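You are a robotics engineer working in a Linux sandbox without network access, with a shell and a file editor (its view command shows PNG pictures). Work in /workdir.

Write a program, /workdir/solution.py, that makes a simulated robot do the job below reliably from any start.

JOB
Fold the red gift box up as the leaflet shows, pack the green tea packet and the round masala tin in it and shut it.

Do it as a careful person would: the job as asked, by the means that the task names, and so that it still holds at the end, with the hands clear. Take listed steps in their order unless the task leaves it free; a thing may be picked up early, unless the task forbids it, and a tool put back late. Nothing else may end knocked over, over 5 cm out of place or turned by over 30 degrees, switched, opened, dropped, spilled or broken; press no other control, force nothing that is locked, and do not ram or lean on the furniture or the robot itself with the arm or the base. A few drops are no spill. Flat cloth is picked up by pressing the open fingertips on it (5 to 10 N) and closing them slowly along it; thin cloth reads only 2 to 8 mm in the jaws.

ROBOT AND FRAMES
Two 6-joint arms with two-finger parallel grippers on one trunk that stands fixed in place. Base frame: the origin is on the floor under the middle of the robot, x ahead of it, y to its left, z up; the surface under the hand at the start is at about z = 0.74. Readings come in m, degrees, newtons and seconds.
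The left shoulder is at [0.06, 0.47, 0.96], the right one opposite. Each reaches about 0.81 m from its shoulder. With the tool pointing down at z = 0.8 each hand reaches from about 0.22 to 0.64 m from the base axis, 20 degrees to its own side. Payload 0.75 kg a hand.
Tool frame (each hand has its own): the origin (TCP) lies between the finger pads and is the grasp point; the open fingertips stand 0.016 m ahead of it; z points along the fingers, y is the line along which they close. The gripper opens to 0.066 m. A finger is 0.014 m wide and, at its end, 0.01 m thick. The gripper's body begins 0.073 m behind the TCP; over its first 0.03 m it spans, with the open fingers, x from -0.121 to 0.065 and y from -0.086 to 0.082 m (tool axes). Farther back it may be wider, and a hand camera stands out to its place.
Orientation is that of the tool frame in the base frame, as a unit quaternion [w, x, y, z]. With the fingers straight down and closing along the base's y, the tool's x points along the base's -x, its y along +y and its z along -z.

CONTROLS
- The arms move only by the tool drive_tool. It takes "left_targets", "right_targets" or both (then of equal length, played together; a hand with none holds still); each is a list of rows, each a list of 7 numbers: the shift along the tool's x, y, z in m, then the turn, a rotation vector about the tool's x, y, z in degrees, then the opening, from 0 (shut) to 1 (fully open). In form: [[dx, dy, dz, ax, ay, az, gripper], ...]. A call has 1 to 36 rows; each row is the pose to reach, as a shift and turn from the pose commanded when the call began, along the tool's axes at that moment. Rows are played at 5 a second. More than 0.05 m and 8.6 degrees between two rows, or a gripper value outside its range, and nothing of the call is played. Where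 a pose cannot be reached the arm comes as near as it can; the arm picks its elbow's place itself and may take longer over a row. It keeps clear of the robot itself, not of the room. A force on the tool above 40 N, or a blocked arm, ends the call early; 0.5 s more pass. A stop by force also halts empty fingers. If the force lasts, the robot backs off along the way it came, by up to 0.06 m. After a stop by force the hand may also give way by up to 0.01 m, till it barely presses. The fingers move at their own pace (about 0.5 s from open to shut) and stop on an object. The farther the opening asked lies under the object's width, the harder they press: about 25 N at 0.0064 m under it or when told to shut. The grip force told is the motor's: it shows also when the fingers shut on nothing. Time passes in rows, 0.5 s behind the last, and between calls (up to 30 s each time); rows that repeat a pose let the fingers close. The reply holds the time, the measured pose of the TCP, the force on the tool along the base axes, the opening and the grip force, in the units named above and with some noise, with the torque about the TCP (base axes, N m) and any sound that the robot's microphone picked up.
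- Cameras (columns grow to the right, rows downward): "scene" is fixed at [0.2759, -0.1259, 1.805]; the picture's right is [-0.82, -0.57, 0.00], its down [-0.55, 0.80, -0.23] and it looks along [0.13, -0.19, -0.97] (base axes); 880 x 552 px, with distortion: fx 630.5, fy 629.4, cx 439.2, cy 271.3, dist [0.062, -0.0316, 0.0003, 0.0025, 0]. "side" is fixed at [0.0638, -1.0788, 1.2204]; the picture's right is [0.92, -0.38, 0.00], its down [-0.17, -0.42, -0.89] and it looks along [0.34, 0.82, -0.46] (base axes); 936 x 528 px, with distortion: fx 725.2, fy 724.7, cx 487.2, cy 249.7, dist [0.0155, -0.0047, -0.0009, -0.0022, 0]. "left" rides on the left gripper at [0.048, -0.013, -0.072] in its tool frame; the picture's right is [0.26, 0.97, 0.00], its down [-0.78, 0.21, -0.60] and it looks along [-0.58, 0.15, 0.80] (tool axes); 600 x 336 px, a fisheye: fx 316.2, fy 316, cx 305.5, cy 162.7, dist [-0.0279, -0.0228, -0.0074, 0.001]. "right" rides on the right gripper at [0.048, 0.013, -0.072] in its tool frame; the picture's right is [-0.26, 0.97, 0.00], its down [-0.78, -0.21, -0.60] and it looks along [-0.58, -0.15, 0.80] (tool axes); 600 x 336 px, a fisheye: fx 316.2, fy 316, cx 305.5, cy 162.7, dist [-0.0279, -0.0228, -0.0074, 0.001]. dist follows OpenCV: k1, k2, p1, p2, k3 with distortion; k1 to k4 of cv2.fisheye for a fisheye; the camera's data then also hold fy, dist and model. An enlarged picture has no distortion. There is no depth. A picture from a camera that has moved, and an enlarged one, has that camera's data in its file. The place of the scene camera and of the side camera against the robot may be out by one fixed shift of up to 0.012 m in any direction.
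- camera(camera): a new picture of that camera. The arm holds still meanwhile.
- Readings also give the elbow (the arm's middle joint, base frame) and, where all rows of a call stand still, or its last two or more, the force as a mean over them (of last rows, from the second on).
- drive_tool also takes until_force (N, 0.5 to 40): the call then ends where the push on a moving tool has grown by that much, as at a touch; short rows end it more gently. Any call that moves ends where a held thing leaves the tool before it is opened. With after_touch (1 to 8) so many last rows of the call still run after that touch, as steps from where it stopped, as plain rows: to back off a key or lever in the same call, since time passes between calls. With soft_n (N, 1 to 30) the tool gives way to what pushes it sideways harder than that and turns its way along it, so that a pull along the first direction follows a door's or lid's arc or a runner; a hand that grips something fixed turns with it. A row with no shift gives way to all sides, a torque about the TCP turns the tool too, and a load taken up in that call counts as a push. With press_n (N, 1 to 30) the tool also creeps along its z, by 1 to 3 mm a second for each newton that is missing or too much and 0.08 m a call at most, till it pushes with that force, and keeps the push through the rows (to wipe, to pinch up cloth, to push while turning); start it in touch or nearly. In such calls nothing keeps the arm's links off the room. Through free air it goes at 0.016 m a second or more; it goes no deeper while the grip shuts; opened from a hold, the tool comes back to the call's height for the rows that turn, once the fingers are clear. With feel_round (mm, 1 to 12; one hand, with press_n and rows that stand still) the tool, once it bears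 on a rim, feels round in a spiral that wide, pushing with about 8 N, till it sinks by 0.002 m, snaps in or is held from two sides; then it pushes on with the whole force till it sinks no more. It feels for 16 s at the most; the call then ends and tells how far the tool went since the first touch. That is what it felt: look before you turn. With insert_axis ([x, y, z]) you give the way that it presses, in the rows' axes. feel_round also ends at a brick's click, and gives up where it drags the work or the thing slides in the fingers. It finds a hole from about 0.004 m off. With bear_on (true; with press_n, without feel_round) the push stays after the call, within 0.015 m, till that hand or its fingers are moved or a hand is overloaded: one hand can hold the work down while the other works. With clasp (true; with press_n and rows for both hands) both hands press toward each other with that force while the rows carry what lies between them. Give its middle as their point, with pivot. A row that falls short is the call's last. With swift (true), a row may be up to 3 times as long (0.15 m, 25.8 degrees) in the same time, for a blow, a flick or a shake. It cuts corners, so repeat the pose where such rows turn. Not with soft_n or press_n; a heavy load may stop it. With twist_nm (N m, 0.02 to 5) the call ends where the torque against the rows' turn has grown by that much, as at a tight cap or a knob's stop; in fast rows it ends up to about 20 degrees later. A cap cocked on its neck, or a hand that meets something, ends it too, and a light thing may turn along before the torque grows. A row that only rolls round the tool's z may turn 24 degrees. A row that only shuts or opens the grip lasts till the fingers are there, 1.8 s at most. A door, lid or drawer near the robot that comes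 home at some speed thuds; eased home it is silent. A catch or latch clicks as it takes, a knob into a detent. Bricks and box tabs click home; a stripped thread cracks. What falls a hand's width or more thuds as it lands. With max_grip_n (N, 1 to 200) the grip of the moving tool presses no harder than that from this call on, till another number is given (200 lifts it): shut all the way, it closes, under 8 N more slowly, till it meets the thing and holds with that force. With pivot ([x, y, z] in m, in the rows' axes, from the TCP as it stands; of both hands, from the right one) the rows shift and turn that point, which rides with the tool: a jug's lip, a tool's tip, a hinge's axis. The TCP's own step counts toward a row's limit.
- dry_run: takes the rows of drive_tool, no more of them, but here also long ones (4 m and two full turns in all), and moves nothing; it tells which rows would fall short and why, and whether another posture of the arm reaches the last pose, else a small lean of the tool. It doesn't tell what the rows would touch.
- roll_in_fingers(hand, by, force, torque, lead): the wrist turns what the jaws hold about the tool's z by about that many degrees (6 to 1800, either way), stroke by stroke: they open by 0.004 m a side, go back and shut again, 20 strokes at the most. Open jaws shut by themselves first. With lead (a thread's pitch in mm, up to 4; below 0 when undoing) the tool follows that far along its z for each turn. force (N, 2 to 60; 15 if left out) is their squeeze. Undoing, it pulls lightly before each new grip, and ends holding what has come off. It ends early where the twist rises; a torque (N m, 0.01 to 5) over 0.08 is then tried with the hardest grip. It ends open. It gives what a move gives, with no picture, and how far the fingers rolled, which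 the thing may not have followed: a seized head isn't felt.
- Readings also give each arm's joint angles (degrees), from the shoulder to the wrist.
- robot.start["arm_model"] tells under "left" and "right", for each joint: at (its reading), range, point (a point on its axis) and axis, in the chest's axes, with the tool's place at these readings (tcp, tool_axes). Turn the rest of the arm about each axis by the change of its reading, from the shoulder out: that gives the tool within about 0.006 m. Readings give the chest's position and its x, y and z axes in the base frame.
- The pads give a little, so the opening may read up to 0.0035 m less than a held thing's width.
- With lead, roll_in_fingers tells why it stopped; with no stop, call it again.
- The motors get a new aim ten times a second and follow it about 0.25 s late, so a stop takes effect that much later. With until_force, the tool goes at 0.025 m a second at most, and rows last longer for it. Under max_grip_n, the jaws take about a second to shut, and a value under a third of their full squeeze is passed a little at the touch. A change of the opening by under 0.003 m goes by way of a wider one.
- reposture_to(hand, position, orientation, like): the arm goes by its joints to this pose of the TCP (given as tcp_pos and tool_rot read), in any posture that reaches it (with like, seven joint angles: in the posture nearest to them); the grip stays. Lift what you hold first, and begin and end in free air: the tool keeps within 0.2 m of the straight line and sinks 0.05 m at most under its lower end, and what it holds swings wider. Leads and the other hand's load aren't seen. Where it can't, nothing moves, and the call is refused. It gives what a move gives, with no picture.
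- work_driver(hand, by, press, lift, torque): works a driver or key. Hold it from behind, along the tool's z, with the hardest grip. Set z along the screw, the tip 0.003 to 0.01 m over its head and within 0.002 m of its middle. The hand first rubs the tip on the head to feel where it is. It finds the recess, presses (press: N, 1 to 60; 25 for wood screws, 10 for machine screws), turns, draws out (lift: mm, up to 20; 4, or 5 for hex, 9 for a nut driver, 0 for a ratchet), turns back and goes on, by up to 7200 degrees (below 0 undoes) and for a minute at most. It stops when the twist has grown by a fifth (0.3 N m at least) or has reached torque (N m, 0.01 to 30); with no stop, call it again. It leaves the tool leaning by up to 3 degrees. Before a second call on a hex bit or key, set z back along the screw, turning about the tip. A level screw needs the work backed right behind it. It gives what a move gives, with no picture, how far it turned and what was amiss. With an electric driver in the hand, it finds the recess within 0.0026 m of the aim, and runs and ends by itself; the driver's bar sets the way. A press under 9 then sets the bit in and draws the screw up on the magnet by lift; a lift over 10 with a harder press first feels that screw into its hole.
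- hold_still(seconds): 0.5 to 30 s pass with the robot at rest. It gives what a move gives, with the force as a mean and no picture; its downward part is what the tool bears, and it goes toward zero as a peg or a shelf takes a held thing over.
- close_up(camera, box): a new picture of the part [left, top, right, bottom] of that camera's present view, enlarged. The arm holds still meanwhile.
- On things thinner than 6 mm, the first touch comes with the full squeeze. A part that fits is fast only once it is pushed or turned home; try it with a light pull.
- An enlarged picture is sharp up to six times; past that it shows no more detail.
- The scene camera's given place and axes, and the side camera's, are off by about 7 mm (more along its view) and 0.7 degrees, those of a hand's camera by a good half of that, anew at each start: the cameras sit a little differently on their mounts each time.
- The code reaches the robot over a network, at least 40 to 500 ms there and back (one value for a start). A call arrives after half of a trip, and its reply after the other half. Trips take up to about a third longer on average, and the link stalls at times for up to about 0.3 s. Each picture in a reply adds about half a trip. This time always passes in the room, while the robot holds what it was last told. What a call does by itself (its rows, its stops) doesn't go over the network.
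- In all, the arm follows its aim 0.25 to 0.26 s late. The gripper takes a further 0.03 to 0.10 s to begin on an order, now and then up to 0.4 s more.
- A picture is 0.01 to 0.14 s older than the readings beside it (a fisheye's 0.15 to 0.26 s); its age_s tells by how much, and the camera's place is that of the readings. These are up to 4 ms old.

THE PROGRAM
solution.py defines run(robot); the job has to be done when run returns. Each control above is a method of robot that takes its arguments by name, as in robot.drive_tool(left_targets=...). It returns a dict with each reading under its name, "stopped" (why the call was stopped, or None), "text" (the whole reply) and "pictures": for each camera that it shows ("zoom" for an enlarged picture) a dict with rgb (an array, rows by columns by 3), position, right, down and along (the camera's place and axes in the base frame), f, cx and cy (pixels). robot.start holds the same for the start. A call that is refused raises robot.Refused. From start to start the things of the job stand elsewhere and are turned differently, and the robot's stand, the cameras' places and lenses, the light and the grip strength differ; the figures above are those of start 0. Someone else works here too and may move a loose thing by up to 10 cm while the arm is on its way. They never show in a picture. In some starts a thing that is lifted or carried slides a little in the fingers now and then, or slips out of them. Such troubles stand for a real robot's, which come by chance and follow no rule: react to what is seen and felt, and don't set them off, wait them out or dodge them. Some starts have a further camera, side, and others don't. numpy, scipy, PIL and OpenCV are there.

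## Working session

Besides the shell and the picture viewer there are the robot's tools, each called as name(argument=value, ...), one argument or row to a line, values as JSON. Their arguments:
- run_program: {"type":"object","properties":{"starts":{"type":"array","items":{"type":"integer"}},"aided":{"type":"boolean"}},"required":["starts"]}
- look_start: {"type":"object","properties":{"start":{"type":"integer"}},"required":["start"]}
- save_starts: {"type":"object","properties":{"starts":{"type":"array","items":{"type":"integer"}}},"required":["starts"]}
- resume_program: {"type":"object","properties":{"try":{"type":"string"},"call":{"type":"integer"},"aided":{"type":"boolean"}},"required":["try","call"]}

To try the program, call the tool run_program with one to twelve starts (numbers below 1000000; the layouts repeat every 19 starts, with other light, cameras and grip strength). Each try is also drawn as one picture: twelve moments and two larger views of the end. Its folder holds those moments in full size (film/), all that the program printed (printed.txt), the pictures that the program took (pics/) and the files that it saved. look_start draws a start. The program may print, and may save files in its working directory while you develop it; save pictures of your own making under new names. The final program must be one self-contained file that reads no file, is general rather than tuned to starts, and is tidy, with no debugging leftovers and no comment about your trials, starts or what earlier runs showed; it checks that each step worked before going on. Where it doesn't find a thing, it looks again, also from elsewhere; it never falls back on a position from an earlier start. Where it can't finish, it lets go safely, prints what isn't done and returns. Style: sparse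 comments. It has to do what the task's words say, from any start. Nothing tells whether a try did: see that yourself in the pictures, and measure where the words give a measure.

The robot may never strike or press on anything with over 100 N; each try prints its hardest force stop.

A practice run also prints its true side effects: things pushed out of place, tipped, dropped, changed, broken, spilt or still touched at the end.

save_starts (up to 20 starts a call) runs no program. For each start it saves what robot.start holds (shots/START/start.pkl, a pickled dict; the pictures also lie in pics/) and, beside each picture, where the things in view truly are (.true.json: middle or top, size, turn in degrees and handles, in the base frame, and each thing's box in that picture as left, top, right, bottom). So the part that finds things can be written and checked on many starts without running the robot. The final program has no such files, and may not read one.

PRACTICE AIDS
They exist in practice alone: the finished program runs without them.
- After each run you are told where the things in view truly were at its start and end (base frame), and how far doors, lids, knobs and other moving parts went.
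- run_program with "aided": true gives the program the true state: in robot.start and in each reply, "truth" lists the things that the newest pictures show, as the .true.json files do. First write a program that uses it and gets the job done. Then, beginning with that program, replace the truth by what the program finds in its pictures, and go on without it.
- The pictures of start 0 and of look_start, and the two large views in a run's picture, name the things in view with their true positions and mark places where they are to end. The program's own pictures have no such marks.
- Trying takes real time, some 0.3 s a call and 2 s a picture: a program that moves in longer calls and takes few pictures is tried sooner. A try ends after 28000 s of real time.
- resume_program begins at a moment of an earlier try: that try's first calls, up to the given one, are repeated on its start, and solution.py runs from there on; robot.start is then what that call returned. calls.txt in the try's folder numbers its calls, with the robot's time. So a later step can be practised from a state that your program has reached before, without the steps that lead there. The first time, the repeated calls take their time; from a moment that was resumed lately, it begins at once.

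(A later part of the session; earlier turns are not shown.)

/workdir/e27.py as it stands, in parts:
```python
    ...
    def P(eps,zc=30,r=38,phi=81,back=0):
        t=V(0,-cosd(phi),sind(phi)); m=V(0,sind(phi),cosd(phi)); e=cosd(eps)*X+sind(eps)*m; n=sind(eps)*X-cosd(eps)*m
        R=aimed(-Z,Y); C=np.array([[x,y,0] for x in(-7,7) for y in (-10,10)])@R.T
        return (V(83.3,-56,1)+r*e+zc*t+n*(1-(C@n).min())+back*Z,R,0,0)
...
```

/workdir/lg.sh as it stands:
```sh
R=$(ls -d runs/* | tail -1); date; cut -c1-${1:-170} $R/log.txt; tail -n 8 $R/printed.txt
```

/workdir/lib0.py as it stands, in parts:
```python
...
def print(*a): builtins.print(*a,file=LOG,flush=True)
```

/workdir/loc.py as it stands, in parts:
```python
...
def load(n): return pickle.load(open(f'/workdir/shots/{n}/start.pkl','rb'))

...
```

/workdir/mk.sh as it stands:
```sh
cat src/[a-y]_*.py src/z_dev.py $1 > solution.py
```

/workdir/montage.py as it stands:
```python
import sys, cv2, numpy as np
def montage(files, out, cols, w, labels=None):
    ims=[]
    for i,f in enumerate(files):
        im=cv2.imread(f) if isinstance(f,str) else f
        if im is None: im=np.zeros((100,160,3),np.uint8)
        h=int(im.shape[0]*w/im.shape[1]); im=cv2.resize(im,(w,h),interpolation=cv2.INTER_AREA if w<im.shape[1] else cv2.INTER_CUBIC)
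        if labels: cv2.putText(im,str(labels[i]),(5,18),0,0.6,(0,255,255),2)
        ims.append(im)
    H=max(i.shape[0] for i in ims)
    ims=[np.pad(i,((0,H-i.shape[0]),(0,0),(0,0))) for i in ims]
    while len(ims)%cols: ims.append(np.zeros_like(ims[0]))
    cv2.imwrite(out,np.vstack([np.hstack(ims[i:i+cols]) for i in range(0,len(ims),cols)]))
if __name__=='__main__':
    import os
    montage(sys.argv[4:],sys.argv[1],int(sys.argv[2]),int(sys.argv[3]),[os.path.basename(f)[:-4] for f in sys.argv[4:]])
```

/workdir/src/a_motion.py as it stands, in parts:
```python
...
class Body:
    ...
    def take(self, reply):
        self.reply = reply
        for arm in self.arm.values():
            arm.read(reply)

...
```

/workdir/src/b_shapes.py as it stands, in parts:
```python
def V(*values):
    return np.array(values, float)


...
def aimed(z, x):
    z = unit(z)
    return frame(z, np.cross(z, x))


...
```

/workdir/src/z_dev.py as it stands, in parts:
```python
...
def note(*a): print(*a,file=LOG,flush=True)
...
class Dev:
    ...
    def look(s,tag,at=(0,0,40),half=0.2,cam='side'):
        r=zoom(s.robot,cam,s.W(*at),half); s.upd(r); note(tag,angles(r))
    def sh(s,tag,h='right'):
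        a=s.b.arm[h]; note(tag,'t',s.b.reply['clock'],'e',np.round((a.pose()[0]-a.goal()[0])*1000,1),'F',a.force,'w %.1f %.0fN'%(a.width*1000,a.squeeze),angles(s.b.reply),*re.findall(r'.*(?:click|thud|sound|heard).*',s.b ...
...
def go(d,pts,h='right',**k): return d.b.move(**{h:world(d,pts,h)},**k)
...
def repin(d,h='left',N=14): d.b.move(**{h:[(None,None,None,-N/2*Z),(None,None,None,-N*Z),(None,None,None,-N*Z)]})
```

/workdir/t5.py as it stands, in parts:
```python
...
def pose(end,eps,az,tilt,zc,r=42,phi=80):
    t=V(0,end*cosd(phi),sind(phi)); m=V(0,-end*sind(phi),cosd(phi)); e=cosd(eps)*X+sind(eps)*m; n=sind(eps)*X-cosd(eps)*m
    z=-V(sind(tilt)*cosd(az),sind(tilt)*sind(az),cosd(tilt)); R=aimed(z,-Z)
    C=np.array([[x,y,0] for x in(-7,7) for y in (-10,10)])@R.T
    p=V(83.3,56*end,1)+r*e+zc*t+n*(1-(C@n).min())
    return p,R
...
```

```bash
cd /workdir && cat src/z_dev.py; for f in e31.py e30.py e26.py; do echo "#### $f"; cat $f; done
```

```text
import time, pickle
np.set_printoptions(precision=4,suppress=True,linewidth=200)
LOG=open('log.txt','a')
def note(*a): print(*a,file=LOG,flush=True)
def show(b,h,tag=''):
    a=b.arm[h]; (p,R),(g,G)=a.pose(),a.goal()
    note(tag,h[0],'t',b.reply.get('clock'),'p',p,'e',np.round((p-g)*1000,1),np.round(np.degrees(log(R@G.T)),1),'F',a.force,'w %.1f %.0fN'%(a.width*1000,a.squeeze),*re.findall(r'.*(?:click|thud|sound|heard).*',b.reply['text']))
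def angles(r):
    T={t['name'].replace('red gift box','').strip():t for t in r['truth']}
    s=' '.join(''.join(w[0] for w in n.split())+'=%.0f'%t['now'] for n,t in sorted(T.items()) if 'now' in t and abs(t['now'])>2)
    if '' in T: s+=' box %s yaw %s tilt %s'%(T['']['centre'],T['']['yaw'],T['']['tilt'])
    return s
def thing(r,n): return [t for t in r['truth'] if t['name']==n][0]
def boxframe(r):
    t=thing(r,'red gift box'); return np.array(t['centre'])-[0,0,0.001],rot(Z,t['yaw'])
CAMS={}
def zoom(robot,cam,p,half):
    if cam not in CAMS: CAMS[cam]=robot.start['pictures'][cam] if cam in robot.start.get('pictures',{}) else robot.camera(camera=cam)['pictures'][cam]
    c=CAMS[cam]
    d=np.array(p)-c['position']; z=d@c['along']; u=c['cx']+c['f']*(d@c['right'])/z; v=c['cy']+c['f']*(d@c['down'])/z
    H,W=c['rgb'].shape[:2]; a=min(half*c['f']/z,W/2); b=a*H/W
    u=np.clip(u,a,W-a); v=np.clip(v,b,H-b)
    return robot.close_up(camera=cam,box=[int(u-a),int(v-b),int(u+a),int(v+b)])
class Dev:
    def __init__(s,robot,sync=('right','left')):
        s.robot=robot; s.b=Body(robot); s.r=s.b.arm['right']; s.l=s.b.arm['left']
        s.r.offset=np.radians([-0.1,-0.4,0.2,1.2,-0.7,-2.3]); s.l.offset=np.radians([0.1,1.2,-1.2,-1.9,1.6,-2.0])*s.l.sign; s.r.sync(); s.l.sync()
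        s.T={}; s.upd(robot.start)
        for h in sync: s.b.repose(h,s.b.arm[h].aim)
    def upd(s,r=None):
        r=r or s.b.reply
        for t in r['truth']: s.T[t['name'].replace('red gift box','').strip()]=t
        if any(t['name']=='red gift box' for t in r['truth']): s.c,s.B=boxframe(r)
    def ang(s,n): return s.T[n]['now']
    def W(s,x,y,z): return s.c+s.B@np.array([x,y,z])/1000
    def look(s,tag,at=(0,0,40),half=0.2,cam='side'):
        r=zoom(s.robot,cam,s.W(*at),half); s.upd(r); note(tag,angles(r))
    def sh(s,tag,h='right'):
        a=s.b.arm[h]; note(tag,'t',s.b.reply['clock'],'e',np.round((a.pose()[0]-a.goal()[0])*1000,1),'F',a.force,'w %.1f %.0fN'%(a.width*1000,a.squeeze),angles(s.b.reply),*re.findall(r'.*(?:click|thud|sound|heard).*',s.b.reply['text']))
    def pin(s,p,way,g=0.0,tilt=40,N=14,h='left'):
        way=unit(way); z=way*np.sin(np.radians(tilt))-Z*np.cos(np.radians(tilt)); R=frame(z,np.cross(Z,way)); a=s.b.arm[h]
        p=p+Z*0.007*np.sin(np.radians(tilt))
        s.b.move(**{h:[(p+0.1*Z-0.03*way,R,g,0*Z),(p+0.025*Z,R)]}); f0=a.force[2]
        for k in range(12):
            s.b.move(**{h:[(p+(0.012-0.004*k)*Z,R)]},step=0.005)
            e=(a.pose()[0]-a.goal()[0])[2]
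            if a.force[2]>N: break
        s.sh('pin k=%d'%k,h)
    def unpin(s,h='left',back=0.1):
        p,R=s.b.arm[h].goal(); s.b.move(**{h:[(p+0.03*Z,R,None,0*Z)]},step=0.015); s.b.move(**{h:[(p+0.08*Z-back*R[:,2],R)]})

def world(d,pts,h='right',pose=None):
    c,B=pose or (d.c,d.B); fix=V(0.0025,0,0) if h=='right' else 0*X
    out=[]
    for pt in pts:
        p,R,g,N=(*pt,None,None)[:4]
        out.append((c+fix+B@p/1000,B@R,None if g is None else g/1000,None if N is None else (-N*Z if np.isscalar(N) else B@N)))
    return out
def go(d,pts,h='right',**k): return d.b.move(**{h:world(d,pts,h)},**k)
def travel(d,pt,h='right',flip=False,high=0.9):
    a=d.b.arm[h]; p,R,g,_=world(d,[pt],h)[0]; p0,R0=a.goal(); g=a.grip if g is None else g
    def raised(p,R,f):
        for z in np.arange(max(high,p[2]),p[2]-.011,-.01):
            t=V(p[0],p[1],max(z,p[2])); q,room=a.ik(t,R,f)
            if room>0.03 or z<p[2]+.001: return t,q
        raise Trouble('no way up %s'%p)
    f0=a.aim[4]<0; a.bias*=.3
    t0,q0=raised(p0,R0,f0); t1,q1=raised(p,R,flip)
    rows=a.plan([(t0,R0,None,0*Z)],.04,7)
    if f0!=flip:
        d.b.play({h:rows}); d.b.repose(h,q1); rows=[]
    else:
        ts=np.linspace(0,1,60); L=[a.fk(q0+(q1-q0)*t) for t in ts]
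        n=int(np.ceil(59*max(max(np.linalg.norm(u[0]-v[0])/.04,np.degrees(np.linalg.norm(log(u[1].T@v[1])))/7) for u,v in zip(L,L[1:]))))
        rows+=[(q0+(q1-q0)*t,g,0*Z) for t in np.arange(1,n+1)/n]
        d.b.play({h:rows},200)
    d.b.move(**{h:[(p,R,g,0*Z)]},limit=200)
def p1(d,o,u,xdir,L,phi0,phi1,N=24,P=8,h='right',high=0.84,hold=0,most=46):
    b=d.b; a=b.arm[h]; ax=np.cross(u,Z); R0=aimed(-Z,xdir); R0=frame(-Z,u*np.sign(R0[:,1]@u))
    dd=min(9,(66-L*cosd(phi0))/2+1)
    def at(lam,w,N,g=None,up=0):
        S=rot(ax,lam)
        return (o-u*(dd+10)+S@u*(w/2+10)+up*Z,S@R0,w if g is None else g,N)
    flat=phi0<4; pose=d.c,d.B
    lam=-2.3 if flat else 2
    travel(d,at(lam,66,0,up=45),h,high=high); go(d,[at(lam,66,0,up=8)],h,step=.02); b.settle(h); d.sh('settled %s'%np.degrees(a.bias).round(2),h)
    go(d,[at(lam,66,0,up=2),at(lam,66,N/3,up=1),at(lam,66,N,up=1),at(lam,66,N,up=1)],h,step=0.004); out=[]
    T=lambda: np.dot(b.reply[h+'_wrist_torque'],d.B@ax)
    if flat:
        out.append('%.2f'%T())
        while lam<1 and T()>0.55:
            lam+=0.25; go(d,[at(lam,66,N,up=1)],h); out.append('%.2f'%T())
        gap=66-L-dd; dd-=gap-1
        w=66-gap+1
    else: w=L*cosd(phi0)+dd
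    go(d,[at(lam,w,N,w-9,up=1)]*5,h,limit=P); d.sh('closed %s'%out,h)
    dd=a.width*1000+.5-L*cosd(phi0) if not flat else dd
    E=lambda f: np.array([dd+10+L*cosd(f),L*sind(f)-1])
    s=E(phi0)@[-sind(lam),cosd(lam)]; rows=[]
    for f in np.linspace(phi0,phi1,int((phi1-phi0)/5)+2)[1:]:
        e=E(f); n=np.linalg.norm(e); lam=np.degrees(np.arctan2(e[1],e[0])-np.arcsin(s/n)); w=np.sqrt(n*n-s*s)-10
        rows.append(at(lam,w,N*.7,max(w-10,0)))
        if lam>most: break
    go(d,rows,h); d.sh('lean %.0f w %.0f'%(lam,w),h)
    if hold: b.take(d.robot.hold_still(seconds=hold)); d.sh('held',h)
    go(d,[at(lam,w,5),at(lam,(w+66)/2,5),at(lam,66,5),at(lam,66,0,up=5),at(lam,66,0,up=10)],h,limit=200)
    p,R=a.goal(); b.move(**{h:[(p-0.04*R[:,2],R)]},step=0.02); d.sh('away',h); d.upd()
def front(x,r,phi,g,N=0,sg=1,lam=None,off=0):
    t=V(0,-cosd(phi),sind(phi)); z=-t if lam is None else -V(0,-cosd(lam),sind(lam))
    return (V(x,-56,1)+r*t+off*np.cross(X,z),aimed(z,sg*X),g,N)
def slide(d,c1,yaw1,pt,h='right',lift=1.5):
    y0=np.degrees(np.arctan2(d.B[1,0],d.B[0,0])); c0=d.c; c1=V(*c1,c0[2]); n=int(max(abs(yaw1-y0)/5,np.linalg.norm(c1-c0)/.015))+2
    d.b.move(**{h:[world(d,[pt],h,(c0+(c1-c0)*t+lift*Z/1000,rot(Z,y0+(yaw1-y0)*t)))[0] for t in np.linspace(0,1,n)]})
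    d.c,d.B=c1,rot(Z,yaw1)

def pin(d,p,way,tilt=40,N=12,g=66,h='left'):
    way=unit(way); z=way*sind(tilt)-Z*cosd(tilt); R=aimed(z,-Z); p=V(*p)+Z*7*sind(tilt)
    travel(d,(p-40*z+10*Z,R,g,0),h,high=.88); go(d,[(p+8*Z,R)],h); d.b.settle(h,tol=.0015)
    go(d,[(p,R,g,0),(p,R,g,N/2),(p,R,g,N),(p,R,g,N)],h,step=.004); d.sh('pinned',h); d.upd()
def unpin(d,h='left'):
    p,R=d.b.arm[h].goal(); d.b.move(**{h:[(p,R,None,0*Z),(p+0.015*Z,R),(p+0.04*Z-0.08*R[:,2],R)]})
def earpose(s,end,eps,zc,az,tilt,phi,r=42,back=0):
    t=V(0,end*cosd(phi),sind(phi)); m=V(0,-end*sind(phi),cosd(phi)); e=cosd(eps)*X*s+sind(eps)*m; n=sind(eps)*X*s-cosd(eps)*m
    z=-V(s*sind(tilt)*cosd(az),sind(tilt)*sind(az),cosd(tilt)); R=aimed(z,-Z)
    C=np.array([[x,y,0] for x in(-7,7) for y in (-10,10)])@R.T
    return (V(83.3*s,56*end,1)+r*e+zc*t+n*(1-(C@n).min())-back*z,R,0,0)
def ear(d,s,end,flip=True,top=145,first=True):
    az,tilt=(-15,54) if end>0 else (0,52)
    P=lambda eps,zc,phi=80,back=0: earpose(s,end,eps,zc,az,tilt,phi,back=back)
    travel(d,P(-16,25,75,45),flip=flip,high=.9 if first else .7); d.b.settle('right',tol=.002); go(d,[P(-16,25,75)],step=.02); d.sh('behind')
    for e,z in ((20,25),(55,22),(90,20),(120,17),(top,15)):
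        go(d,[P(e-17,z),P(e,z)],step=.008); d.sh(e)
    d.look('bent',(60,0,30),.2,cam='scene')
    d.b.take(d.robot.hold_still(seconds=6)); d.sh('held')
    go(d,[P(e,z) for e,z in ((125,17),(105,19),(85,20),(60,22))]+[P(60,22,back=70)],step=.015); d.sh('free')
def rollpose(s,o,bend,g,h=8,y=-12,bx=None):
    e=lambda a: V(cosd(a),sind(a)); psi=o+bend
    c=V(86,1)+57.9*e(o)+4.8*e(o+max(bend*.28,bend-100)); n=e(psi-90)
    if psi<=90: q=c+56.6*e(psi)+n+V(10,-h)
    elif psi<=180: q=c+(56.6-h)*e(psi)+n+V(10,0)
    else: q=c+(46.6-h)*e(psi)+n
    if bx is not None: g=min(bx-q[0],66)
    return (V(s*(q[0]+g/2),y,q[1]),aimed(-Z,Y),g,0)
def pinchear(s,end,eps,phi,g,t0=30,e0=36,up=0,N=0,sg=1):
    t=V(0,end*cosd(phi),sind(phi)); m=V(0,-end*sind(phi),cosd(phi)); e=cosd(eps)*X*s+sind(eps)*m
    return (V(83.3*s,56*end,1)+e0*e+(t0+up)*t,aimed(-t,sg*e),g,N)
def repin(d,h='left',N=14): d.b.move(**{h:[(None,None,None,-N/2*Z),(None,None,None,-N*Z),(None,None,None,-N*Z)]})
#### e31.py
def run(robot):
    d=Dev(robot,('right',)); b=d.b; a=d.r
    d.look('0',(0,0,60),.3,cam='scene')
    P=lambda eps,zc,r=42,back=0: earpose(1,1,eps,zc,-15,54,81,r=r,back=back)
    travel(d,P(-18,20,back=45),flip=True,high=.9); b.settle('right',tol=.002); go(d,[P(-18,16)],step=.02); d.sh('behind')
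    go(d,[P(e,z,r) for e,z,r in ((0,17,40),(20,17,40),(38,18,40),(55,18,40),(72,19,40),(90,19,40),(115,18,41),(137,17,43))],step=.008); d.sh(137)
    b.take(robot.hold_still(seconds=5)); d.sh('held')
    for e,z in ((120,14),(100,12),(85,11),(60,11)): go(d,[P(e,z)],step=.008); d.sh('back %d'%e)
    go(d,[P(60,11,back=70)],step=.015); d.sh('free')
    F=lambda eps,g,phi=84,**k: pinchear(1,-1,eps,phi,g,**k)
    travel(d,F(-4,30,86,up=40)); d.sh('over'); b.settle('right',tol=.002); go(d,[F(-4,30,86)],step=.015); d.sh('around')
    go(d,[F(-4,g,86) for g in (15,0,0,0)]); d.sh('shut')
    for e in (45,90,135): go(d,[F(x,0) for x in (e-30,e-15,e)]); d.sh(e)
    b.take(robot.hold_still(seconds=5)); d.sh('held')
    go(d,[F(120,0),F(105,0),F(90,0,86),F(82,0,88),F(82,0,88)]); d.sh('88')
    go(d,[F(82,g,88) for g in (8,16,24,24)]+[F(82,24,88,up=40)]); d.sh('free'); d.look('ears',(0,0,40),.3)
    n='right inner wall'
    for k in range(3):
        p1(d,V(148.7,0,2),X,Y,56.6,d.ang(n)+d.ang('right wall top'),32 if d.ang(n)<4 else 50,N=24 if d.ang(n)<4 else 14,high=.7,hold=4,most=24)
        if d.ang(n)>7: break
    P=lambda o,bend,g=50,**k: rollpose(1,o,bend,g,h=7,**k)
    p,R,g,_=P(0,9); p[2]=3
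    travel(d,(p+V(10,0,40),R,g,0),high=.8); go(d,[(p+V(10,0,8),R,g,0)]); b.settle('right'); go(d,[(p+V(8,0,0),R,g,0),(p,R,g,0)],step=.003); d.look('at edge',(0,0,40),.3)
    go(d,[(p+V(-3,0,0),R,g,0),(p+V(-5,0,4),R,g,0),P(10,28),P(20,33),P(32,36),P(48,39)],step=.004); d.sh('48 39')
    for o,be,bx in ((62,42,None),(73,48,None),(79,60,None),(82,75,None),(84,88,None),(86,98,None),(86,110,None),(87,122,None),(88,135,95),(89,150,90),(90,165,88),(90,180,87)):
        ok=go(d,[P(o,be,bx=bx)]*2,step=.004); d.sh('%d %d'%(o,be))
        if be in (88,): d.look('',(0,0,40),.3)
        if a.force[2]>25: break
    b.take(robot.hold_still(seconds=2)); d.sh('held'); d.look('',(0,0,40),.3)
#### e30.py
def run(robot):
    d=Dev(robot,('right',)); b=d.b; a=d.r
    b.move(left=[(None,None,None,-6*Z),(None,None,None,-14*Z),(None,None,None,-14*Z)])
    d.look('0',(0,0,40),.3)
    R=aimed(-Z,Y); P=lambda z,g,N=0: (V(84-max(g-7,0)/2,-12,z),R,g,N)
    for lim in (5,9):
        go(d,[P(36,18)]*2,limit=200); d.sh('up')
        go(d,[P(33,12),P(32,7)]+[P(32,0)]*5,limit=lim); d.sh('shut %d'%lim)
        for z in (27,22,17):
            go(d,[P(z,0,2*lim)]*3,step=.002); d.sh('down %d'%z)
            if 'click' in b.reply['text']: note(b.reply['text'][-300:])
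        b.take(robot.hold_still(seconds=2)); d.sh('held')
        go(d,[P(20,9,0),P(20,12),P(20,12),P(20,12)],limit=200); d.sh('open 12')
    d.look('1',(60,0,40),.2)
#### e26.py
def run(robot):
    d=Dev(robot,('right',)); b=d.b; a=d.r; n='right back ear'
    go(d,[front(40,35,86,g,0) for g in (10,25,40,40)]+[front(40,80,86,40,0)]); d.look('0',(0,0,60),.3,cam='scene')
    for phi1 in (30,70,70):
        p1(d,V(83.3,79,2),X,-Y,52,d.ang(n),phi1,N=24 if d.ang(n)<4 else 14,high=.88)
        if d.ang(n)>26: break
    d.look('ear',(100,80,20),.15); e0=d.ang(n)
    H=V(83.3,56,1); gam=30
    def hold(phi,eps,g,back=0,N=0):
        t=V(0,cosd(phi),sind(phi)); m=V(0,-sind(phi),cosd(phi)); e=cosd(eps)*X+sind(eps)*m
        z=-(cosd(gam)*e+sind(gam)*t)
        return (H+33*t+29*e-back*z,aimed(z,-t),g,N)
    def ent(g,back,off):
        R=hold(0,56,0)[1]; return (H+39*Y+40*V(cosd(e0),0,sind(e0))+(10-back)*R[:,2]+off*V(-sind(56),0,cosd(56)),R,g,0)
    travel(d,ent(28,40,5),flip=True,high=.9); b.settle('right',tol=.0015); go(d,[ent(28,0,5)],step=.012); d.sh('entry')
    go(d,[ent(20,0,2),ent(12,0,1),ent(0,0,1),ent(0,0,2),ent(0,0,3)]); d.sh('shut')
    go(d,[hold(0,56,0,N=2),hold(0,56,0,N=2)],step=.004); d.sh('56')
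    go(d,[hold(0,56,6),hold(0,56,6),hold(0,56,0),hold(0,56,0),hold(0,56,0)]); d.sh('56')
    for ph,ep in ((15,52),(30,45),(60,25),(80,5),(95,-5),(115,-12),(134,-20),(142,-26),(146,-28)):
        go(d,[hold(ph,ep,0,N=1 if ph<140 else 4)],turn=5); d.sh('%d %d'%(ph,ep))
    d.look('',(50,50,60),.3)
    b.take(robot.hold_still(seconds=6)); d.sh('held')
    go(d,[hold(134,-20,0),hold(115,-12,0),hold(95,-5,0),hold(86,0,0),hold(86,0,20),hold(86,0,36),hold(86,0,36,back=50)]); d.sh('free'); d.look('end',(50,50,60),.3)
    b.repose('left',d.l.aim); pin(d,(-115,0,2),X); d.look('pinned',(0,0,60),.3)
```

```bash
cd /workdir && ls runs | tail -5; ls runs/041_start16 runs/041_start16/pics; sh lg.sh 220; ls v | head -80
```

```text
037_start16
038_start16
039_start16
040_start16
041_start16
runs/041_start16:
calls.txt
film
film.png
log.txt
pics
printed.txt
solution.py

runs/041_start16/pics:
145_zoom.json
145_zoom.png
147_scene.json
147_scene.png
148_zoom.json
148_zoom.png
173_side.json
173_side.png
174_zoom.json
174_zoom.png
222_zoom.json
222_zoom.png
230_zoom.json
230_zoom.png
240_zoom.json
240_zoom.png
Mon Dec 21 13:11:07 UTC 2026
0 lbe=-4 lfe=-5 box [0.358, -0.144, 0.747] yaw -103.0 tilt 0
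behind t 208.9 e [-1.2 -0.4  0.3] F [-3.4 -2.3  4. ] w 0.3 26N lbe=-4 lfe=-5 box [0.358, -0.144, 0.747] yaw -103.0 tilt 0
137 t 213.2 e [-0.  -1.3 -1.3] F [-2.9 -3.   3.9] w 0.3 26N bw=84 fw=86 lbe=-4 lfe=-5 rbe=140 rfe=-5 box [0.358, -0.144, 0.747] yaw -103.0 tilt 0
held t 218.9 e [ 0.6 -0.6 -1.5] F [-1.7 -3.1  2.8] w 0.3 25N bw=84 fw=86 lbe=-4 lfe=-5 rbe=141 rfe=-5 box [0.358, -0.144, 0.747] yaw -103.0 tilt 0
back 120 t 220.0 e [-1.3  1.2 -1.3] F [1.4 1.3 2.9] w 0.3 26N bw=84 lbe=-4 lfe=-5 rbe=123 rfe=-5 box [0.358, -0.144, 0.747] yaw -103.0 tilt 0
back 100 t 221.1 e [-0.1 -0.1 -1.1] F [2.  2.1 2.5] w 0.3 26N bw=83 lbe=-4 lfe=-5 rbe=101 rfe=-5 box [0.358, -0.144, 0.747] yaw -103.0 tilt 0
back 85 t 222.2 e [-0.6 -0.4 -0.5] F [1.7 2.3 1.5] w 0.3 25N bw=83 lbe=-4 lfe=-5 rbe=84 rfe=-5 box [0.358, -0.144, 0.747] yaw -103.0 tilt 0
back 60 t 223.5 e [-2.   0.1 -0.7] F [-3.7  0.   2.1] w 0.3 26N lbe=-4 lfe=-5 rbe=82 rfe=-5 box [0.358, -0.144, 0.747] yaw -103.0 tilt 0
free t 225.2 e [ 1.3  0.3 -0.1] F [ 2.4  0.4 -5.9] w 0.3 25N lbe=-4 lfe=-5 rbe=82 rfe=-5 box [0.358, -0.144, 0.747] yaw -103.0 tilt 0
over t 230.7 e [0.9 0.5 1.7] F [1.6 0.1 2. ] w 30.4 0N lbe=-4 lfe=-5 rbe=82 rfe=-5 box [0.358, -0.144, 0.747] yaw -103.0 tilt 0
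around t 232.0 e [-0.9  0.8  0.5] F [0.3 1.9 2.5] w 30.4 0N fw=86 lbe=-4 lfe=-5 rbe=82 rfe=-5 box [0.358, -0.144, 0.747] yaw -103.0 tilt 0
shut t 233.9 e [-0.5 -1.  -1.1] F [-0.2  0.5  2.9] w 0.4 32N fw=86 lbe=-4 lfe=-5 rbe=82 rfe=-4 box [0.358, -0.144, 0.747] yaw -103.0 tilt 0
45 t 236.5 e [-1.8 -0.6 -0.5] F [-3.5 -2.3  0.9] w 0.4 33N fw=84 lbe=-4 lfe=-5 rbe=82 rfe=44 box [0.358, -0.144, 0.747] yaw -103.0 tilt 0
90 t 239.0 e [-1.9 -1.9 -1.5] F [-4.7 -6.9  3.7] w 0.4 32N fw=84 lbe=-4 lfe=-5 rbe=82 rfe=90 box [0.359, -0.144, 0.747] yaw -103.0 tilt 0
135 t 241.5 e [-0.9 -2.8 -0.6] F [-3.4 -5.2  1. ] w 0.4 32N bw=83 fw=84 lbe=-4 lfe=-5 rbe=82 rfe=135 box [0.359, -0.144, 0.747] yaw -103.0 tilt 0
held t 247.2 e [-0.8 -2.4 -0.5] F [-3.2 -6.   3. ] w 0.4 33N bw=83 fw=84 lbe=-4 lfe=-5 rbe=82 rfe=135 box [0.359, -0.144, 0.747] yaw -103.0 tilt 0
88 t 250.3 e [-1.4 -1.1 -0.5] F [ 0.5 -1.1  2.8] w 0.4 33N fw=88 lbe=-4 lfe=-5 rbe=82 rfe=82 box [0.359, -0.144, 0.747] yaw -103.0 tilt 0
free t 253.0 e [-0.   0.3 -1.3] F [-0.4 -0.3 -3.7] w 23.4 0N fw=88 lbe=-4 lfe=-5 rbe=82 rfe=79 box [0.359, -0.144, 0.747] yaw -103.0 tilt 0
ears fw=88 lbe=-4 lfe=-5 rbe=82 rfe=79 box [0.359, -0.144, 0.747] yaw -103.0 tilt 0
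settled [ 0.15 -0.19  0.07 -0.36  0.    0.  ] t 259.8 e [-0.4 -0.6  1.1] F [ 3.8  1.1 -4.3] w 65.9 0N lbe=-4 lfe=-5 rbe=82 rfe=79 box [0.359, -0.144, 0.747] yaw -103.0 tilt 0
closed ['1.18', '0.76', '0.63', '-0.58'] t 265.9 e [-1.   0.6  0.8] F [ 4.1  3.5 11.5] w 58.9 6N lbe=-4 lfe=-5 rbe=82 rfe=79 box [0.359, -0.144, 0.747] yaw -103.0 tilt 0
lean 24 w 58 t 268.1 e [-1.4 -2.4 -0.8] F [-8.2 -9.4 21.9] w 57.0 6N lbe=-4 lfe=-5 rbe=82 rfe=79 riw=16 rwt=11 box [0.359, -0.144, 0.747] yaw -103.0 tilt 0
held t 272.8 e [-0.6 -2.1 -0.7] F [-5.4 -7.9 20.8] w 57.3 6N lbe=-4 lfe=-5 rbe=82 rfe=79 riw=17 rwt=11 box [0.36, -0.144, 0.747] yaw -103.0 tilt 0
away t 275.6 e [0.7 0.2 1.5] F [ 0.3 -0.9 -3. ] w 65.8 0N lbe=-4 lfe=-5 rbe=82 rfe=79 riw=3 box [0.36, -0.144, 0.747] yaw -103.0 tilt 0
settled [-0.04 -0.06  0.12  0.17 -0.19 -0.29] t 282.1 e [-0.4 -0.4  0.5] F [-2.9 -3.   1.1] w 65.8 0N lbe=-4 lfe=-5 rbe=82 rfe=78 riw=3 box [0.36, -0.144, 0.747] yaw -103.0 tilt 0
closed [] t 285.5 e [ 0.6 -0.2 -0.3] F [-1.5 -3.2 20.4] w 64.0 10N lbe=-4 lfe=-5 rbe=82 rfe=78 riw=4 box [0.36, -0.144, 0.747] yaw -103.0 tilt 0
lean 23 w 62 t 287.9 e [ 0.4 -2.2 -1. ] F [ -5.8 -10.2  22.8] w 62.1 9N lbe=-4 lfe=-5 rbe=82 rfe=78 riw=20 rwt=11 box [0.36, -0.144, 0.747] yaw -103.0 tilt 0
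held t 292.6 e [ 0.7 -2.  -1. ] F [-4.1 -8.3 23.4] w 61.8 8N lbe=-4 lfe=-5 rbe=82 rfe=78 riw=21 rwt=9 box [0.36, -0.144, 0.747] yaw -103.0 tilt 0
away t 295.4 e [-1.   0.4 -0.1] F [ 0.5 -1.1 -3.9] w 65.0 0N lbe=-4 lfe=-5 rbe=82 rfe=78 riw=6 box [0.36, -0.144, 0.747] yaw -103.0 tilt 0
settled [-0.01 -0.02  0.04  0.05 -0.06 -0.09] t 299.2 e [-0.6 -0.2 -0.2] F [0.3 0.3 2. ] w 65.0 0N lbe=-4 lfe=-5 rbe=82 rfe=78 riw=6 box [0.36, -0.144, 0.747] yaw -103.0 tilt 0
closed [] t 303.1 e [-0.3 -0.6 -0.2] F [-2.7 -3.2 16.1] w 61.3 9N lbe=-4 lfe=-5 rbe=82 rfe=78 riw=7 box [0.36, -0.144, 0.747] yaw -103.0 tilt 0
lean 24 w 59 t 305.5 e [ 0.1 -1.6  0.3] F [-5.2 -6.7 15.1] w 59.3 7N lbe=-4 lfe=-5 rbe=82 rfe=78 riw=24 rwt=10 box [0.36, -0.144, 0.747] yaw -103.0 tilt 0
held t 310.2 e [ 0.6 -1.5  0.3] F [-5.  -6.9 14.1] w 58.8 7N lbe=-4 lfe=-5 rbe=82 rfe=78 riw=26 rwt=9 box [0.36, -0.144, 0.747] yaw -103.0 tilt 0
away t 313.0 e [-1.   0.1  1. ] F [-0.3 -0.7 -3.4] w 65.8 0N lbe=-4 lfe=-5 rbe=82 rfe=78 riw=10 box [0.36, -0.144, 0.747] yaw -103.0 tilt 0
at edge bw=82 fw=88 lbe=-4 lfe=-5 riw=10 box [0.36, -0.144, 0.747] yaw -103.0 tilt 0
48 39 t 329.2 e [-1.7 -1.1  0.5] F [-4.3 -3.6  0.2] w 49.5 0N lbe=-4 lfe=-5 rbe=82 rfe=81 riw=25 row=48 rwt=12 box [0.361, -0.144, 0.748] yaw -103.0 tilt 1
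62 42 t 331.7 e [-1.2 -0.4  1.4] F [-3.2 -5.5  0.3] w 49.5 0N lbe=-4 lfe=-5 rbe=85 rfe=85 riw=21 row=67 rwt=9 box [0.361, -0.144, 0.747] yaw -103.0 tilt 0
73 48 t 334.0 e [-1.4 -0.1  1.1] F [-3.8 -5.6  0.5] w 49.5 0N lbe=-4 lfe=-5 rbe=88 rfe=88 riw=20 row=82 rwt=8 box [0.361, -0.144, 0.747] yaw -103.0 tilt 0
79 60 t 336.1 e [-0.8 -0.2  1.4] F [-4.4 -4.8  0.7] w 49.5 0N lbe=-4 lfe=-5 rbe=90 rfe=90 riw=25 row=90 rwt=12 box [0.361, -0.144, 0.747] yaw -103.0 tilt 0
82 75 t 338.0 e [-1.   0.1  1.6] F [-2.9 -5.3  1.2] w 49.5 0N fw=82 lbe=-4 lfe=-5 rbe=91 rfe=90 riw=34 row=90 rwt=27 box [0.361, -0.144, 0.747] yaw -103.0 tilt 0
84 88 t 339.7 e [-0.8 -0.3  1.6] F [-4.2 -4.3  1.7] w 49.5 0N fw=82 lbe=-4 lfe=-5 rbe=92 rfe=93 riw=36 row=91 rwt=42 box [0.361, -0.144, 0.747] yaw -103.0 tilt 0
 fw=82 lbe=-4 lfe=-5 rbe=92 rfe=93 riw=36 row=91 rwt=42 box [0.361, -0.144, 0.747] yaw -103.0 tilt 0
86 98 t 341.5 e [-1.3  0.5  2.1] F [-4.4 -5.2  2.2] w 49.5 0N fw=82 lbe=-4 lfe=-5 rbe=93 rfe=93 riw=35 row=91 rwt=54 box [0.361, -0.144, 0.747] yaw -103.0 tilt 0
86 110 t 343.0 e [0.1 1.9 2. ] F [1.  0.1 2.6] w 49.8 0N fw=82 lbe=-4 lfe=-5 rbe=93 rfe=92 riw=39 row=90 rwt=63 box [0.361, -0.144, 0.747] yaw -103.0 tilt 0
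87 122 t 344.5 e [-0.1  2.4  3.3] F [1.4 1.7 4. ] w 49.7 0N fw=82 lbe=-4 lfe=-5 rbe=94 rfe=92 riw=45 row=90 rwt=68 box [0.361, -0.144, 0.747] yaw -103.0 tilt 0
88 135 t 346.0 e [-1.   2.4  2.7] F [ 0.6 -1.6  3.2] w 39.7 0N bw=82 fw=82 lbe=-4 lfe=-5 rbe=89 rfe=89 riw=56 row=88 rwt=73 box [0.361, -0.144, 0.747] yaw -103.0 tilt 0
89 150 t 347.7 e [-1.   2.1  2.8] F [-0.8  1.   2.2] w 27.9 1N bw=82 fw=83 lbe=-4 lfe=-5 rbe=91 rfe=90 riw=70 row=90 rwt=74 box [0.361, -0.144, 0.747] yaw -103.0 tilt 0
90 165 t 349.0 e [-0.2  0.3  3.5] F [0.9 0.6 4.2] w 17.4 2N bw=83 fw=84 lbe=-4 lfe=-5 rbe=93 rfe=92 riw=84 row=91 rwt=79 box [0.361, -0.144, 0.747] yaw -103.0 tilt 0
  HALT stopped in row 3 (right hand): the held thing left the tool; the commanded pose is now the measured one []
90 180 t 350.6 e [0. 0. 0.] F [ 1.7  0.4 -0.2] w 11.2 0N bw=83 fw=84 lbe=-4 lfe=-5 rbe=89 rfe=89 riw=104 row=90 rwt=71 box [0.361, -0.144, 0.747] yaw -102.0 tilt 0
held t 353.3 e [ 0.2 -0.3 -0. ] F [ 0.4  1.  -0.1] w 7.2 2N bw=83 fw=84 lbe=-4 lfe=-5 rbe=90 rfe=90 riw=107 row=90 rwt=72 box [0.361, -0.144, 0.747] yaw -102.0 tilt 0
 bw=83 fw=84 lbe=-4 lfe=-5 rbe=90 rfe=90 riw=107 row=90 rwt=72 box [0.361, -0.144, 0.747] yaw -102.0 tilt 0
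a.png
b.png
m.png
```

View /workdir/start0/pics/000_scene.png

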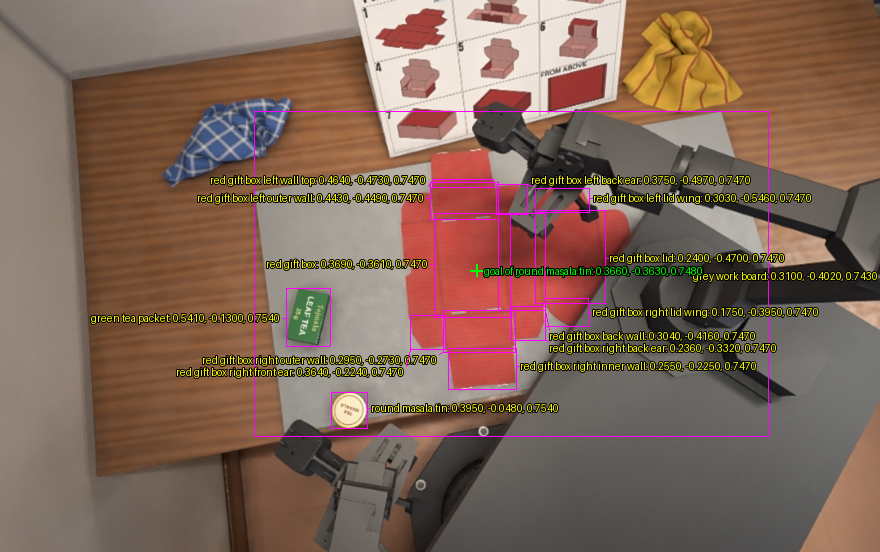

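```bash
cd /workdir && python3 montage.py v/m.png 2 800 runs/041_start16/pics/230_zoom.png runs/041_start16/pics/240_zoom.png; tail -5 runs/041_start16/calls.txt | cut -c1-200; python3 -c "
import json
T=json.load(open('shots/16/pics/000_scene.true.json'))
for t in (T if isinstance(T,list) else T['things']): print({k:v for k,v in t.items() if k!='box'})
" | cut -c1-420
```

```text
195 347.7 s drive_tool
196 349.0 s drive_tool
197 350.6 s drive_tool
198 353.3 s hold_still
199 353.5 s close_up
{'name': 'red gift box', 'centre': [0.384, -0.132, 0.747], 'size': [0.171, 0.112, 0.002], 'yaw': -90.0, 'tilt': 0, 'foot_top_z': [0.746, 0.748]}
{'name': 'green tea packet', 'centre': [0.448, 0.246, 0.754], 'size': [0.085, 0.052, 0.017], 'yaw': 20.0, 'tilt': 0, 'foot_top_z': [0.746, 0.763]}
{'name': 'red gift box inside', 'top': [0.388, -0.132, 0.748], 'size': [0.132, 0.086], 'yaw': -90.0}
{'name': 'round masala tin', 'centre': [0.346, 0.259, 0.754], 'size': [0.056, 0.056, 0.017], 'yaw': 31.0, 'tilt': 0, 'foot_top_z': [0.746, 0.763]}
{'name': 'red gift box front wall', 'centre': [0.299, -0.132, 0.747], 'moves': 'turns', 'axis': [0.0, 1.0, 0.0], 'pivot': [0.328, -0.132, 0.747], 'now': 0.0, 'shut_open': [90.0, 0.0]}
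{'name': 'red gift box right front ear', 'centre': [0.301, -0.24, 0.747], 'handles': [[0.305, -0.259, 0.747]], 'moves': 'turns', 'axis': [-1.0, 0.0, 0.0], 'pivot': [0.299, -0.215, 0.747], 'now': -0.0, 'shut_open': [90.0, 0.0]}
{'name': 'red gift box left front ear', 'centre': [0.301, -0.024, 0.747], 'handles': [[0.304, -0.005, 0.747]], 'moves': 'turns', 'axis': [1.0, 0.0, 0.0], 'pivot': [0.298, -0.049, 0.747], 'now': -0.0, 'shut_open': [90.0, 0.0]}
{'name': 'red gift box left inner wall', 'centre': [0.384, 0.045, 0.747], 'handles': [[0.384, 0.066, 0.747]], 'moves': 'turns', 'axis': [1.0, 0.0, 0.0], 'pivot': [0.384, 0.017, 0.747], 'now': -0.0, 'shut_open': [90.0, 0.0]}
{'name': 'red gift box right outer wall', 'centre': [0.384, -0.247, 0.747], 'moves': 'turns', 'axis': [-1.0, 0.0, 0.0], 'pivot': [0.384, -0.218, 0.747], 'now': 0.0, 'shut_open': [90.0, 0.0]}
{'name': 'red gift box left outer wall', 'centre': [0.384, -0.017, 0.747], 'moves': 'turns', 'axis': [1.0, 0.0, 0.0], 'pivot': [0.384, -0.046, 0.747], 'now': 0.0, 'shut_open': [90.0, 0.0]}
{'name': 'grey work board', 'centre': [0.457, -0.132, 0.743], 'size': [0.84, 0.42, 0.006], 'yaw': -90.0, 'tilt': 0, 'foot_top_z': [0.74, 0.746]}
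{'name': 'red gift box back wall', 'centre': [0.469, -0.132, 0.747], 'moves': 'turns', 'axis': [0.0, -1.0, 0.0], 'pivot': [0.44, -0.132, 0.747], 'now': -0.0, 'shut_open': [90.0, 0.0]}
{'name': 'red gift box left wall top', 'centre': [0.384, 0.014, 0.747], 'moves': 'turns', 'axis': [1.0, 0.0, 0.0], 'pivot': [0.384, 0.012, 0.747], 'now': -0.0, 'shut_open': [90.0, 0.0]}
{'name': 'red gift box right wall top', 'centre': [0.384, -0.278, 0.747], 'moves': 'turns', 'axis': [-1.0, 0.0, 0.0], 'pivot': [0.384, -0.276, 0.747], 'now': -0.0, 'shut_open': [90.0, 0.0]}
{'name': 'red gift box right back ear', 'centre': [0.467, -0.24, 0.747], 'handles': [[0.464, -0.259, 0.747]], 'moves': 'turns', 'axis': [-1.0, 0.0, 0.0], 'pivot': [0.47, -0.215, 0.747], 'now': 0.0, 'shut_open': [90.0, 0.0]}
{'name': 'red gift box left back ear', 'centre': [0.467, -0.024, 0.747], 'handles': [[0.463, -0.005, 0.747]], 'moves': 'turns', 'axis': [1.0, 0.0, 0.0], 'pivot': [0.469, -0.049, 0.747], 'now': 0.0, 'shut_open': [90.0, 0.0]}
```

View /workdir/v/m.png

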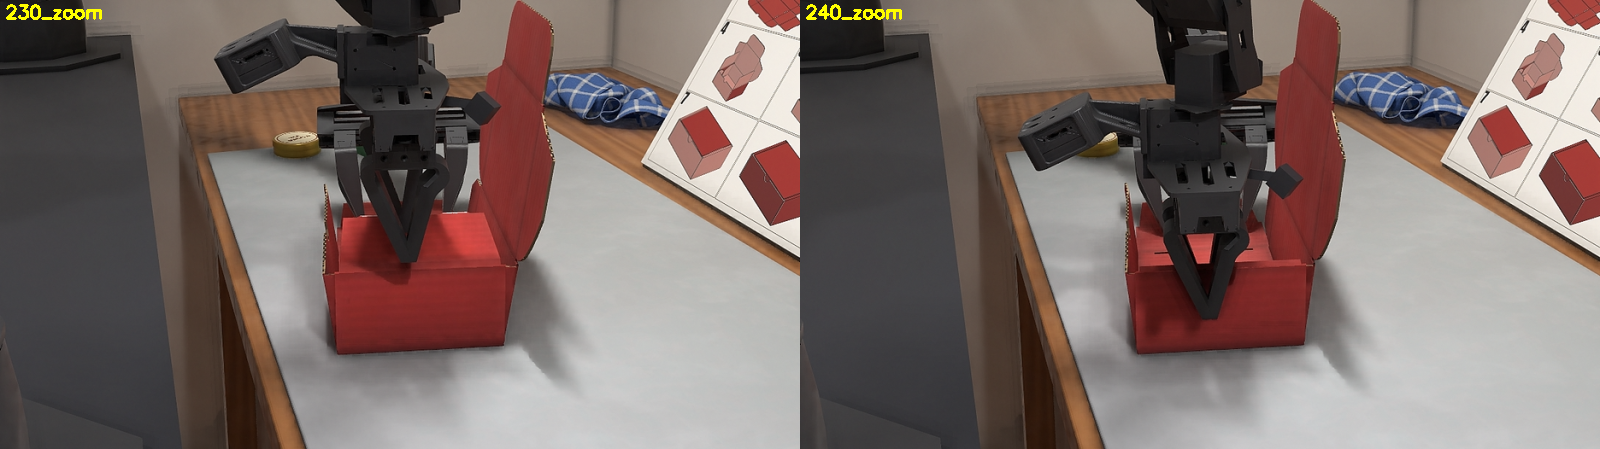

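```bash
cd /workdir; cat > e32.py <<'E'
def run(robot):
    d=Dev(robot,('right',)); b=d.b; a=d.r
    repin(d)
    d.look('0',(0,0,40),.3)
    R=aimed(-Z,Y); P=lambda z,g,N=0: (V(84-max(g-7,0)/2,-12,z),R,g,N)
    note(((a.pose()[0]-d.c)@d.B)*1000)
    go(d,[P(34,11)]*2,limit=200); d.sh('up')
    for lim in (5,12):
        go(d,[P(33,10),P(32,7)]+[P(32,0)]*5,limit=lim); d.sh('shut %d'%lim)
        for z in (27,22,17):
            go(d,[P(z,0,2*lim)]*3,step=.002); d.sh('down %d'%z)
            if 'click' in b.reply['text']: note(b.reply['text'][-300:])
        b.take(robot.hold_still(seconds=2)); d.sh('held')
        go(d,[P(20,9,0),P(20,12),P(20,12),P(20,12)],limit=200); d.sh('open 12')
        go(d,[P(34,12)]*2,limit=200); d.sh('up')
    d.look('1',(60,0,40),.2)
E
sh mk.sh e32.py
```

```text
(no output)
```

resume_program(
  try="041_start16",
  call=199,
  aided=true,
)

```text
start 16: the program ran to its end; ended at 383 s after 20 calls; force stops 0; side effects: tea mailer right side is still touched; tea mailer left side is still touched; picture: runs/042_start16/film.png
truly, at the start (base frame, m): red gift box middle [0.384, -0.132, 0.747], turned -90.0 degrees; green tea packet middle [0.448, 0.246, 0.754], turned 20.0 degrees; red gift box inside top [0.388, -0.132, 0.748], turned -90.0 degrees; round masala tin middle [0.346, 0.259, 0.754], turned 31.0 degrees; red gift box front wall middle [0.299, -0.132, 0.747], turned to 0.0 degrees (shut 90.0, open 0.0); red gift box right front ear middle [0.301, -0.24, 0.747], turned to -0.0 degrees (shut 90.0, open 0.0); red gift box left front ear middle [0.301, -0.024, 0.747], turned to -0.0 degrees (shut 90.0, open 0.0); red gift box left inner wall middle [0.384, 0.045, 0.747], turned to -0.0 degrees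 (shut 90.0, open 0.0); red gift box right outer wall middle [0.384, -0.247, 0.747], turned to 0.0 degrees (shut 90.0, open 0.0); red gift box left outer wall middle [0.384, -0.017, 0.747], turned to 0.0 degrees (shut 90.0, open 0.0); grey work board middle [0.457, -0.132, 0.743], turned -90.0 degrees; red gift box back wall middle [0.469, -0.132, 0.747], turned to -0.0 degrees (shut 90.0, open 0.0); red gift box left wall top middle [0.384, 0.014, 0.747], turned to -0.0 degrees (shut 90.0, open 0.0); red gift box right wall top middle [0.384, -0.278, 0.747], turned to -0.0 degrees (shut 90.0, open 0.0); red gift box right back ear middle [0.467, -0.24, 0.747], turned to 0.0 degrees (shut 90.0, open 0.0); red gift box left back ear middle [0.467, -0.024, 0.747], turned to 0.0 degrees (shut 90.0, open 0.0)
truly, at the end (base frame, m): red gift box middle [0.358, -0.144, 0.749], turned -104.0 degrees; green tea packet middle [0.448, 0.246, 0.754], turned 19.0 degrees; red gift box inside top [0.362, -0.145, 0.75], turned -104.0 degrees; round masala tin middle [0.346, 0.259, 0.754], turned 31.0 degrees; red gift box right wall top middle [0.339, -0.225, 0.809], turned to 84.9 degrees (shut 90.0, open 0.0); red gift box right inner wall middle [0.339, -0.222, 0.781], turned to 94.4 degrees (shut 90.0, open 0.0); red gift box right outer wall middle [0.338, -0.227, 0.78], turned to 89.5 degrees (shut 90.0, open 0.0); red gift box left outer wall middle [0.386, -0.033, 0.747], turned to 1.4 degrees (shut 90.0, open 0.0); red gift box left wall top middle [0.393, -0.002, 0.747], turned to 1.2 degrees (shut 90.0, open 0.0); red gift box right front ear middle [0.305, -0.217, 0.781], turned to 89.4 degrees (shut 90.0, open 0.0); red gift box right back ear middle [0.372, -0.233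, 0.781], turned to 89.4 degrees (shut 90.0, open 0.0); red gift box left inner wall middle [0.4, 0.028, 0.748], turned to 0.1 degrees (shut 90.0, open 0.0); red gift box left back ear middle [0.443, -0.053, 0.774], turned to -3.5 degrees (shut 90.0, open 0.0); red gift box left front ear middle [0.325, -0.025, 0.773], turned to -5.0 degrees (shut 90.0, open 0.0); red gift box front wall middle [0.301, -0.13, 0.778], turned to 83.8 degrees (shut 90.0, open 0.0); red gift box right lid wing middle [0.401, -0.254, 0.865], turned to 0.6 degrees (shut 90.0, open 0.0)
truly, parts that move: red gift box front wall turns from 90 (shut) to 0 (open) degrees: 0 at the start, 0 to 88.2 on the way, 83.8 at the end; red gift box right front ear turns from 90 (shut) to 0 (open) degrees: -0 at the start, -5.2 to 134.7 on the way, 89.4 at the end; red gift box left front ear turns from 90 (shut) to 0 (open) degrees: -0 at the start, -5.2 to -0 on the way, -5 at the end; red gift box left inner wall turns from 90 (shut) to 0 (open) degrees: -0 at the start, -0 to 0.1 on the way, 0.1 at the end; red gift box right outer wall turns from 90 (shut) to 0 (open) degrees: 0 at the start, -0.2 to 90.8 on the way, 89.5 at the end; red gift box left outer wall turns from 90 (shut) to 0 (open) degrees: 0 at the start, -0.6 to 3.7 on the way, 1.4 at the end; red gift box back wall turns from 90 (shut) to 0 (open) degrees: -0 at the start, -0 to 84.5 on the way, 83.8 at the end; red gift box left wall top turns from 90 (shut) to 0 (open) degrees: -0 at the start, -0 to 1.9 on the way, 1.2 at the end
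```

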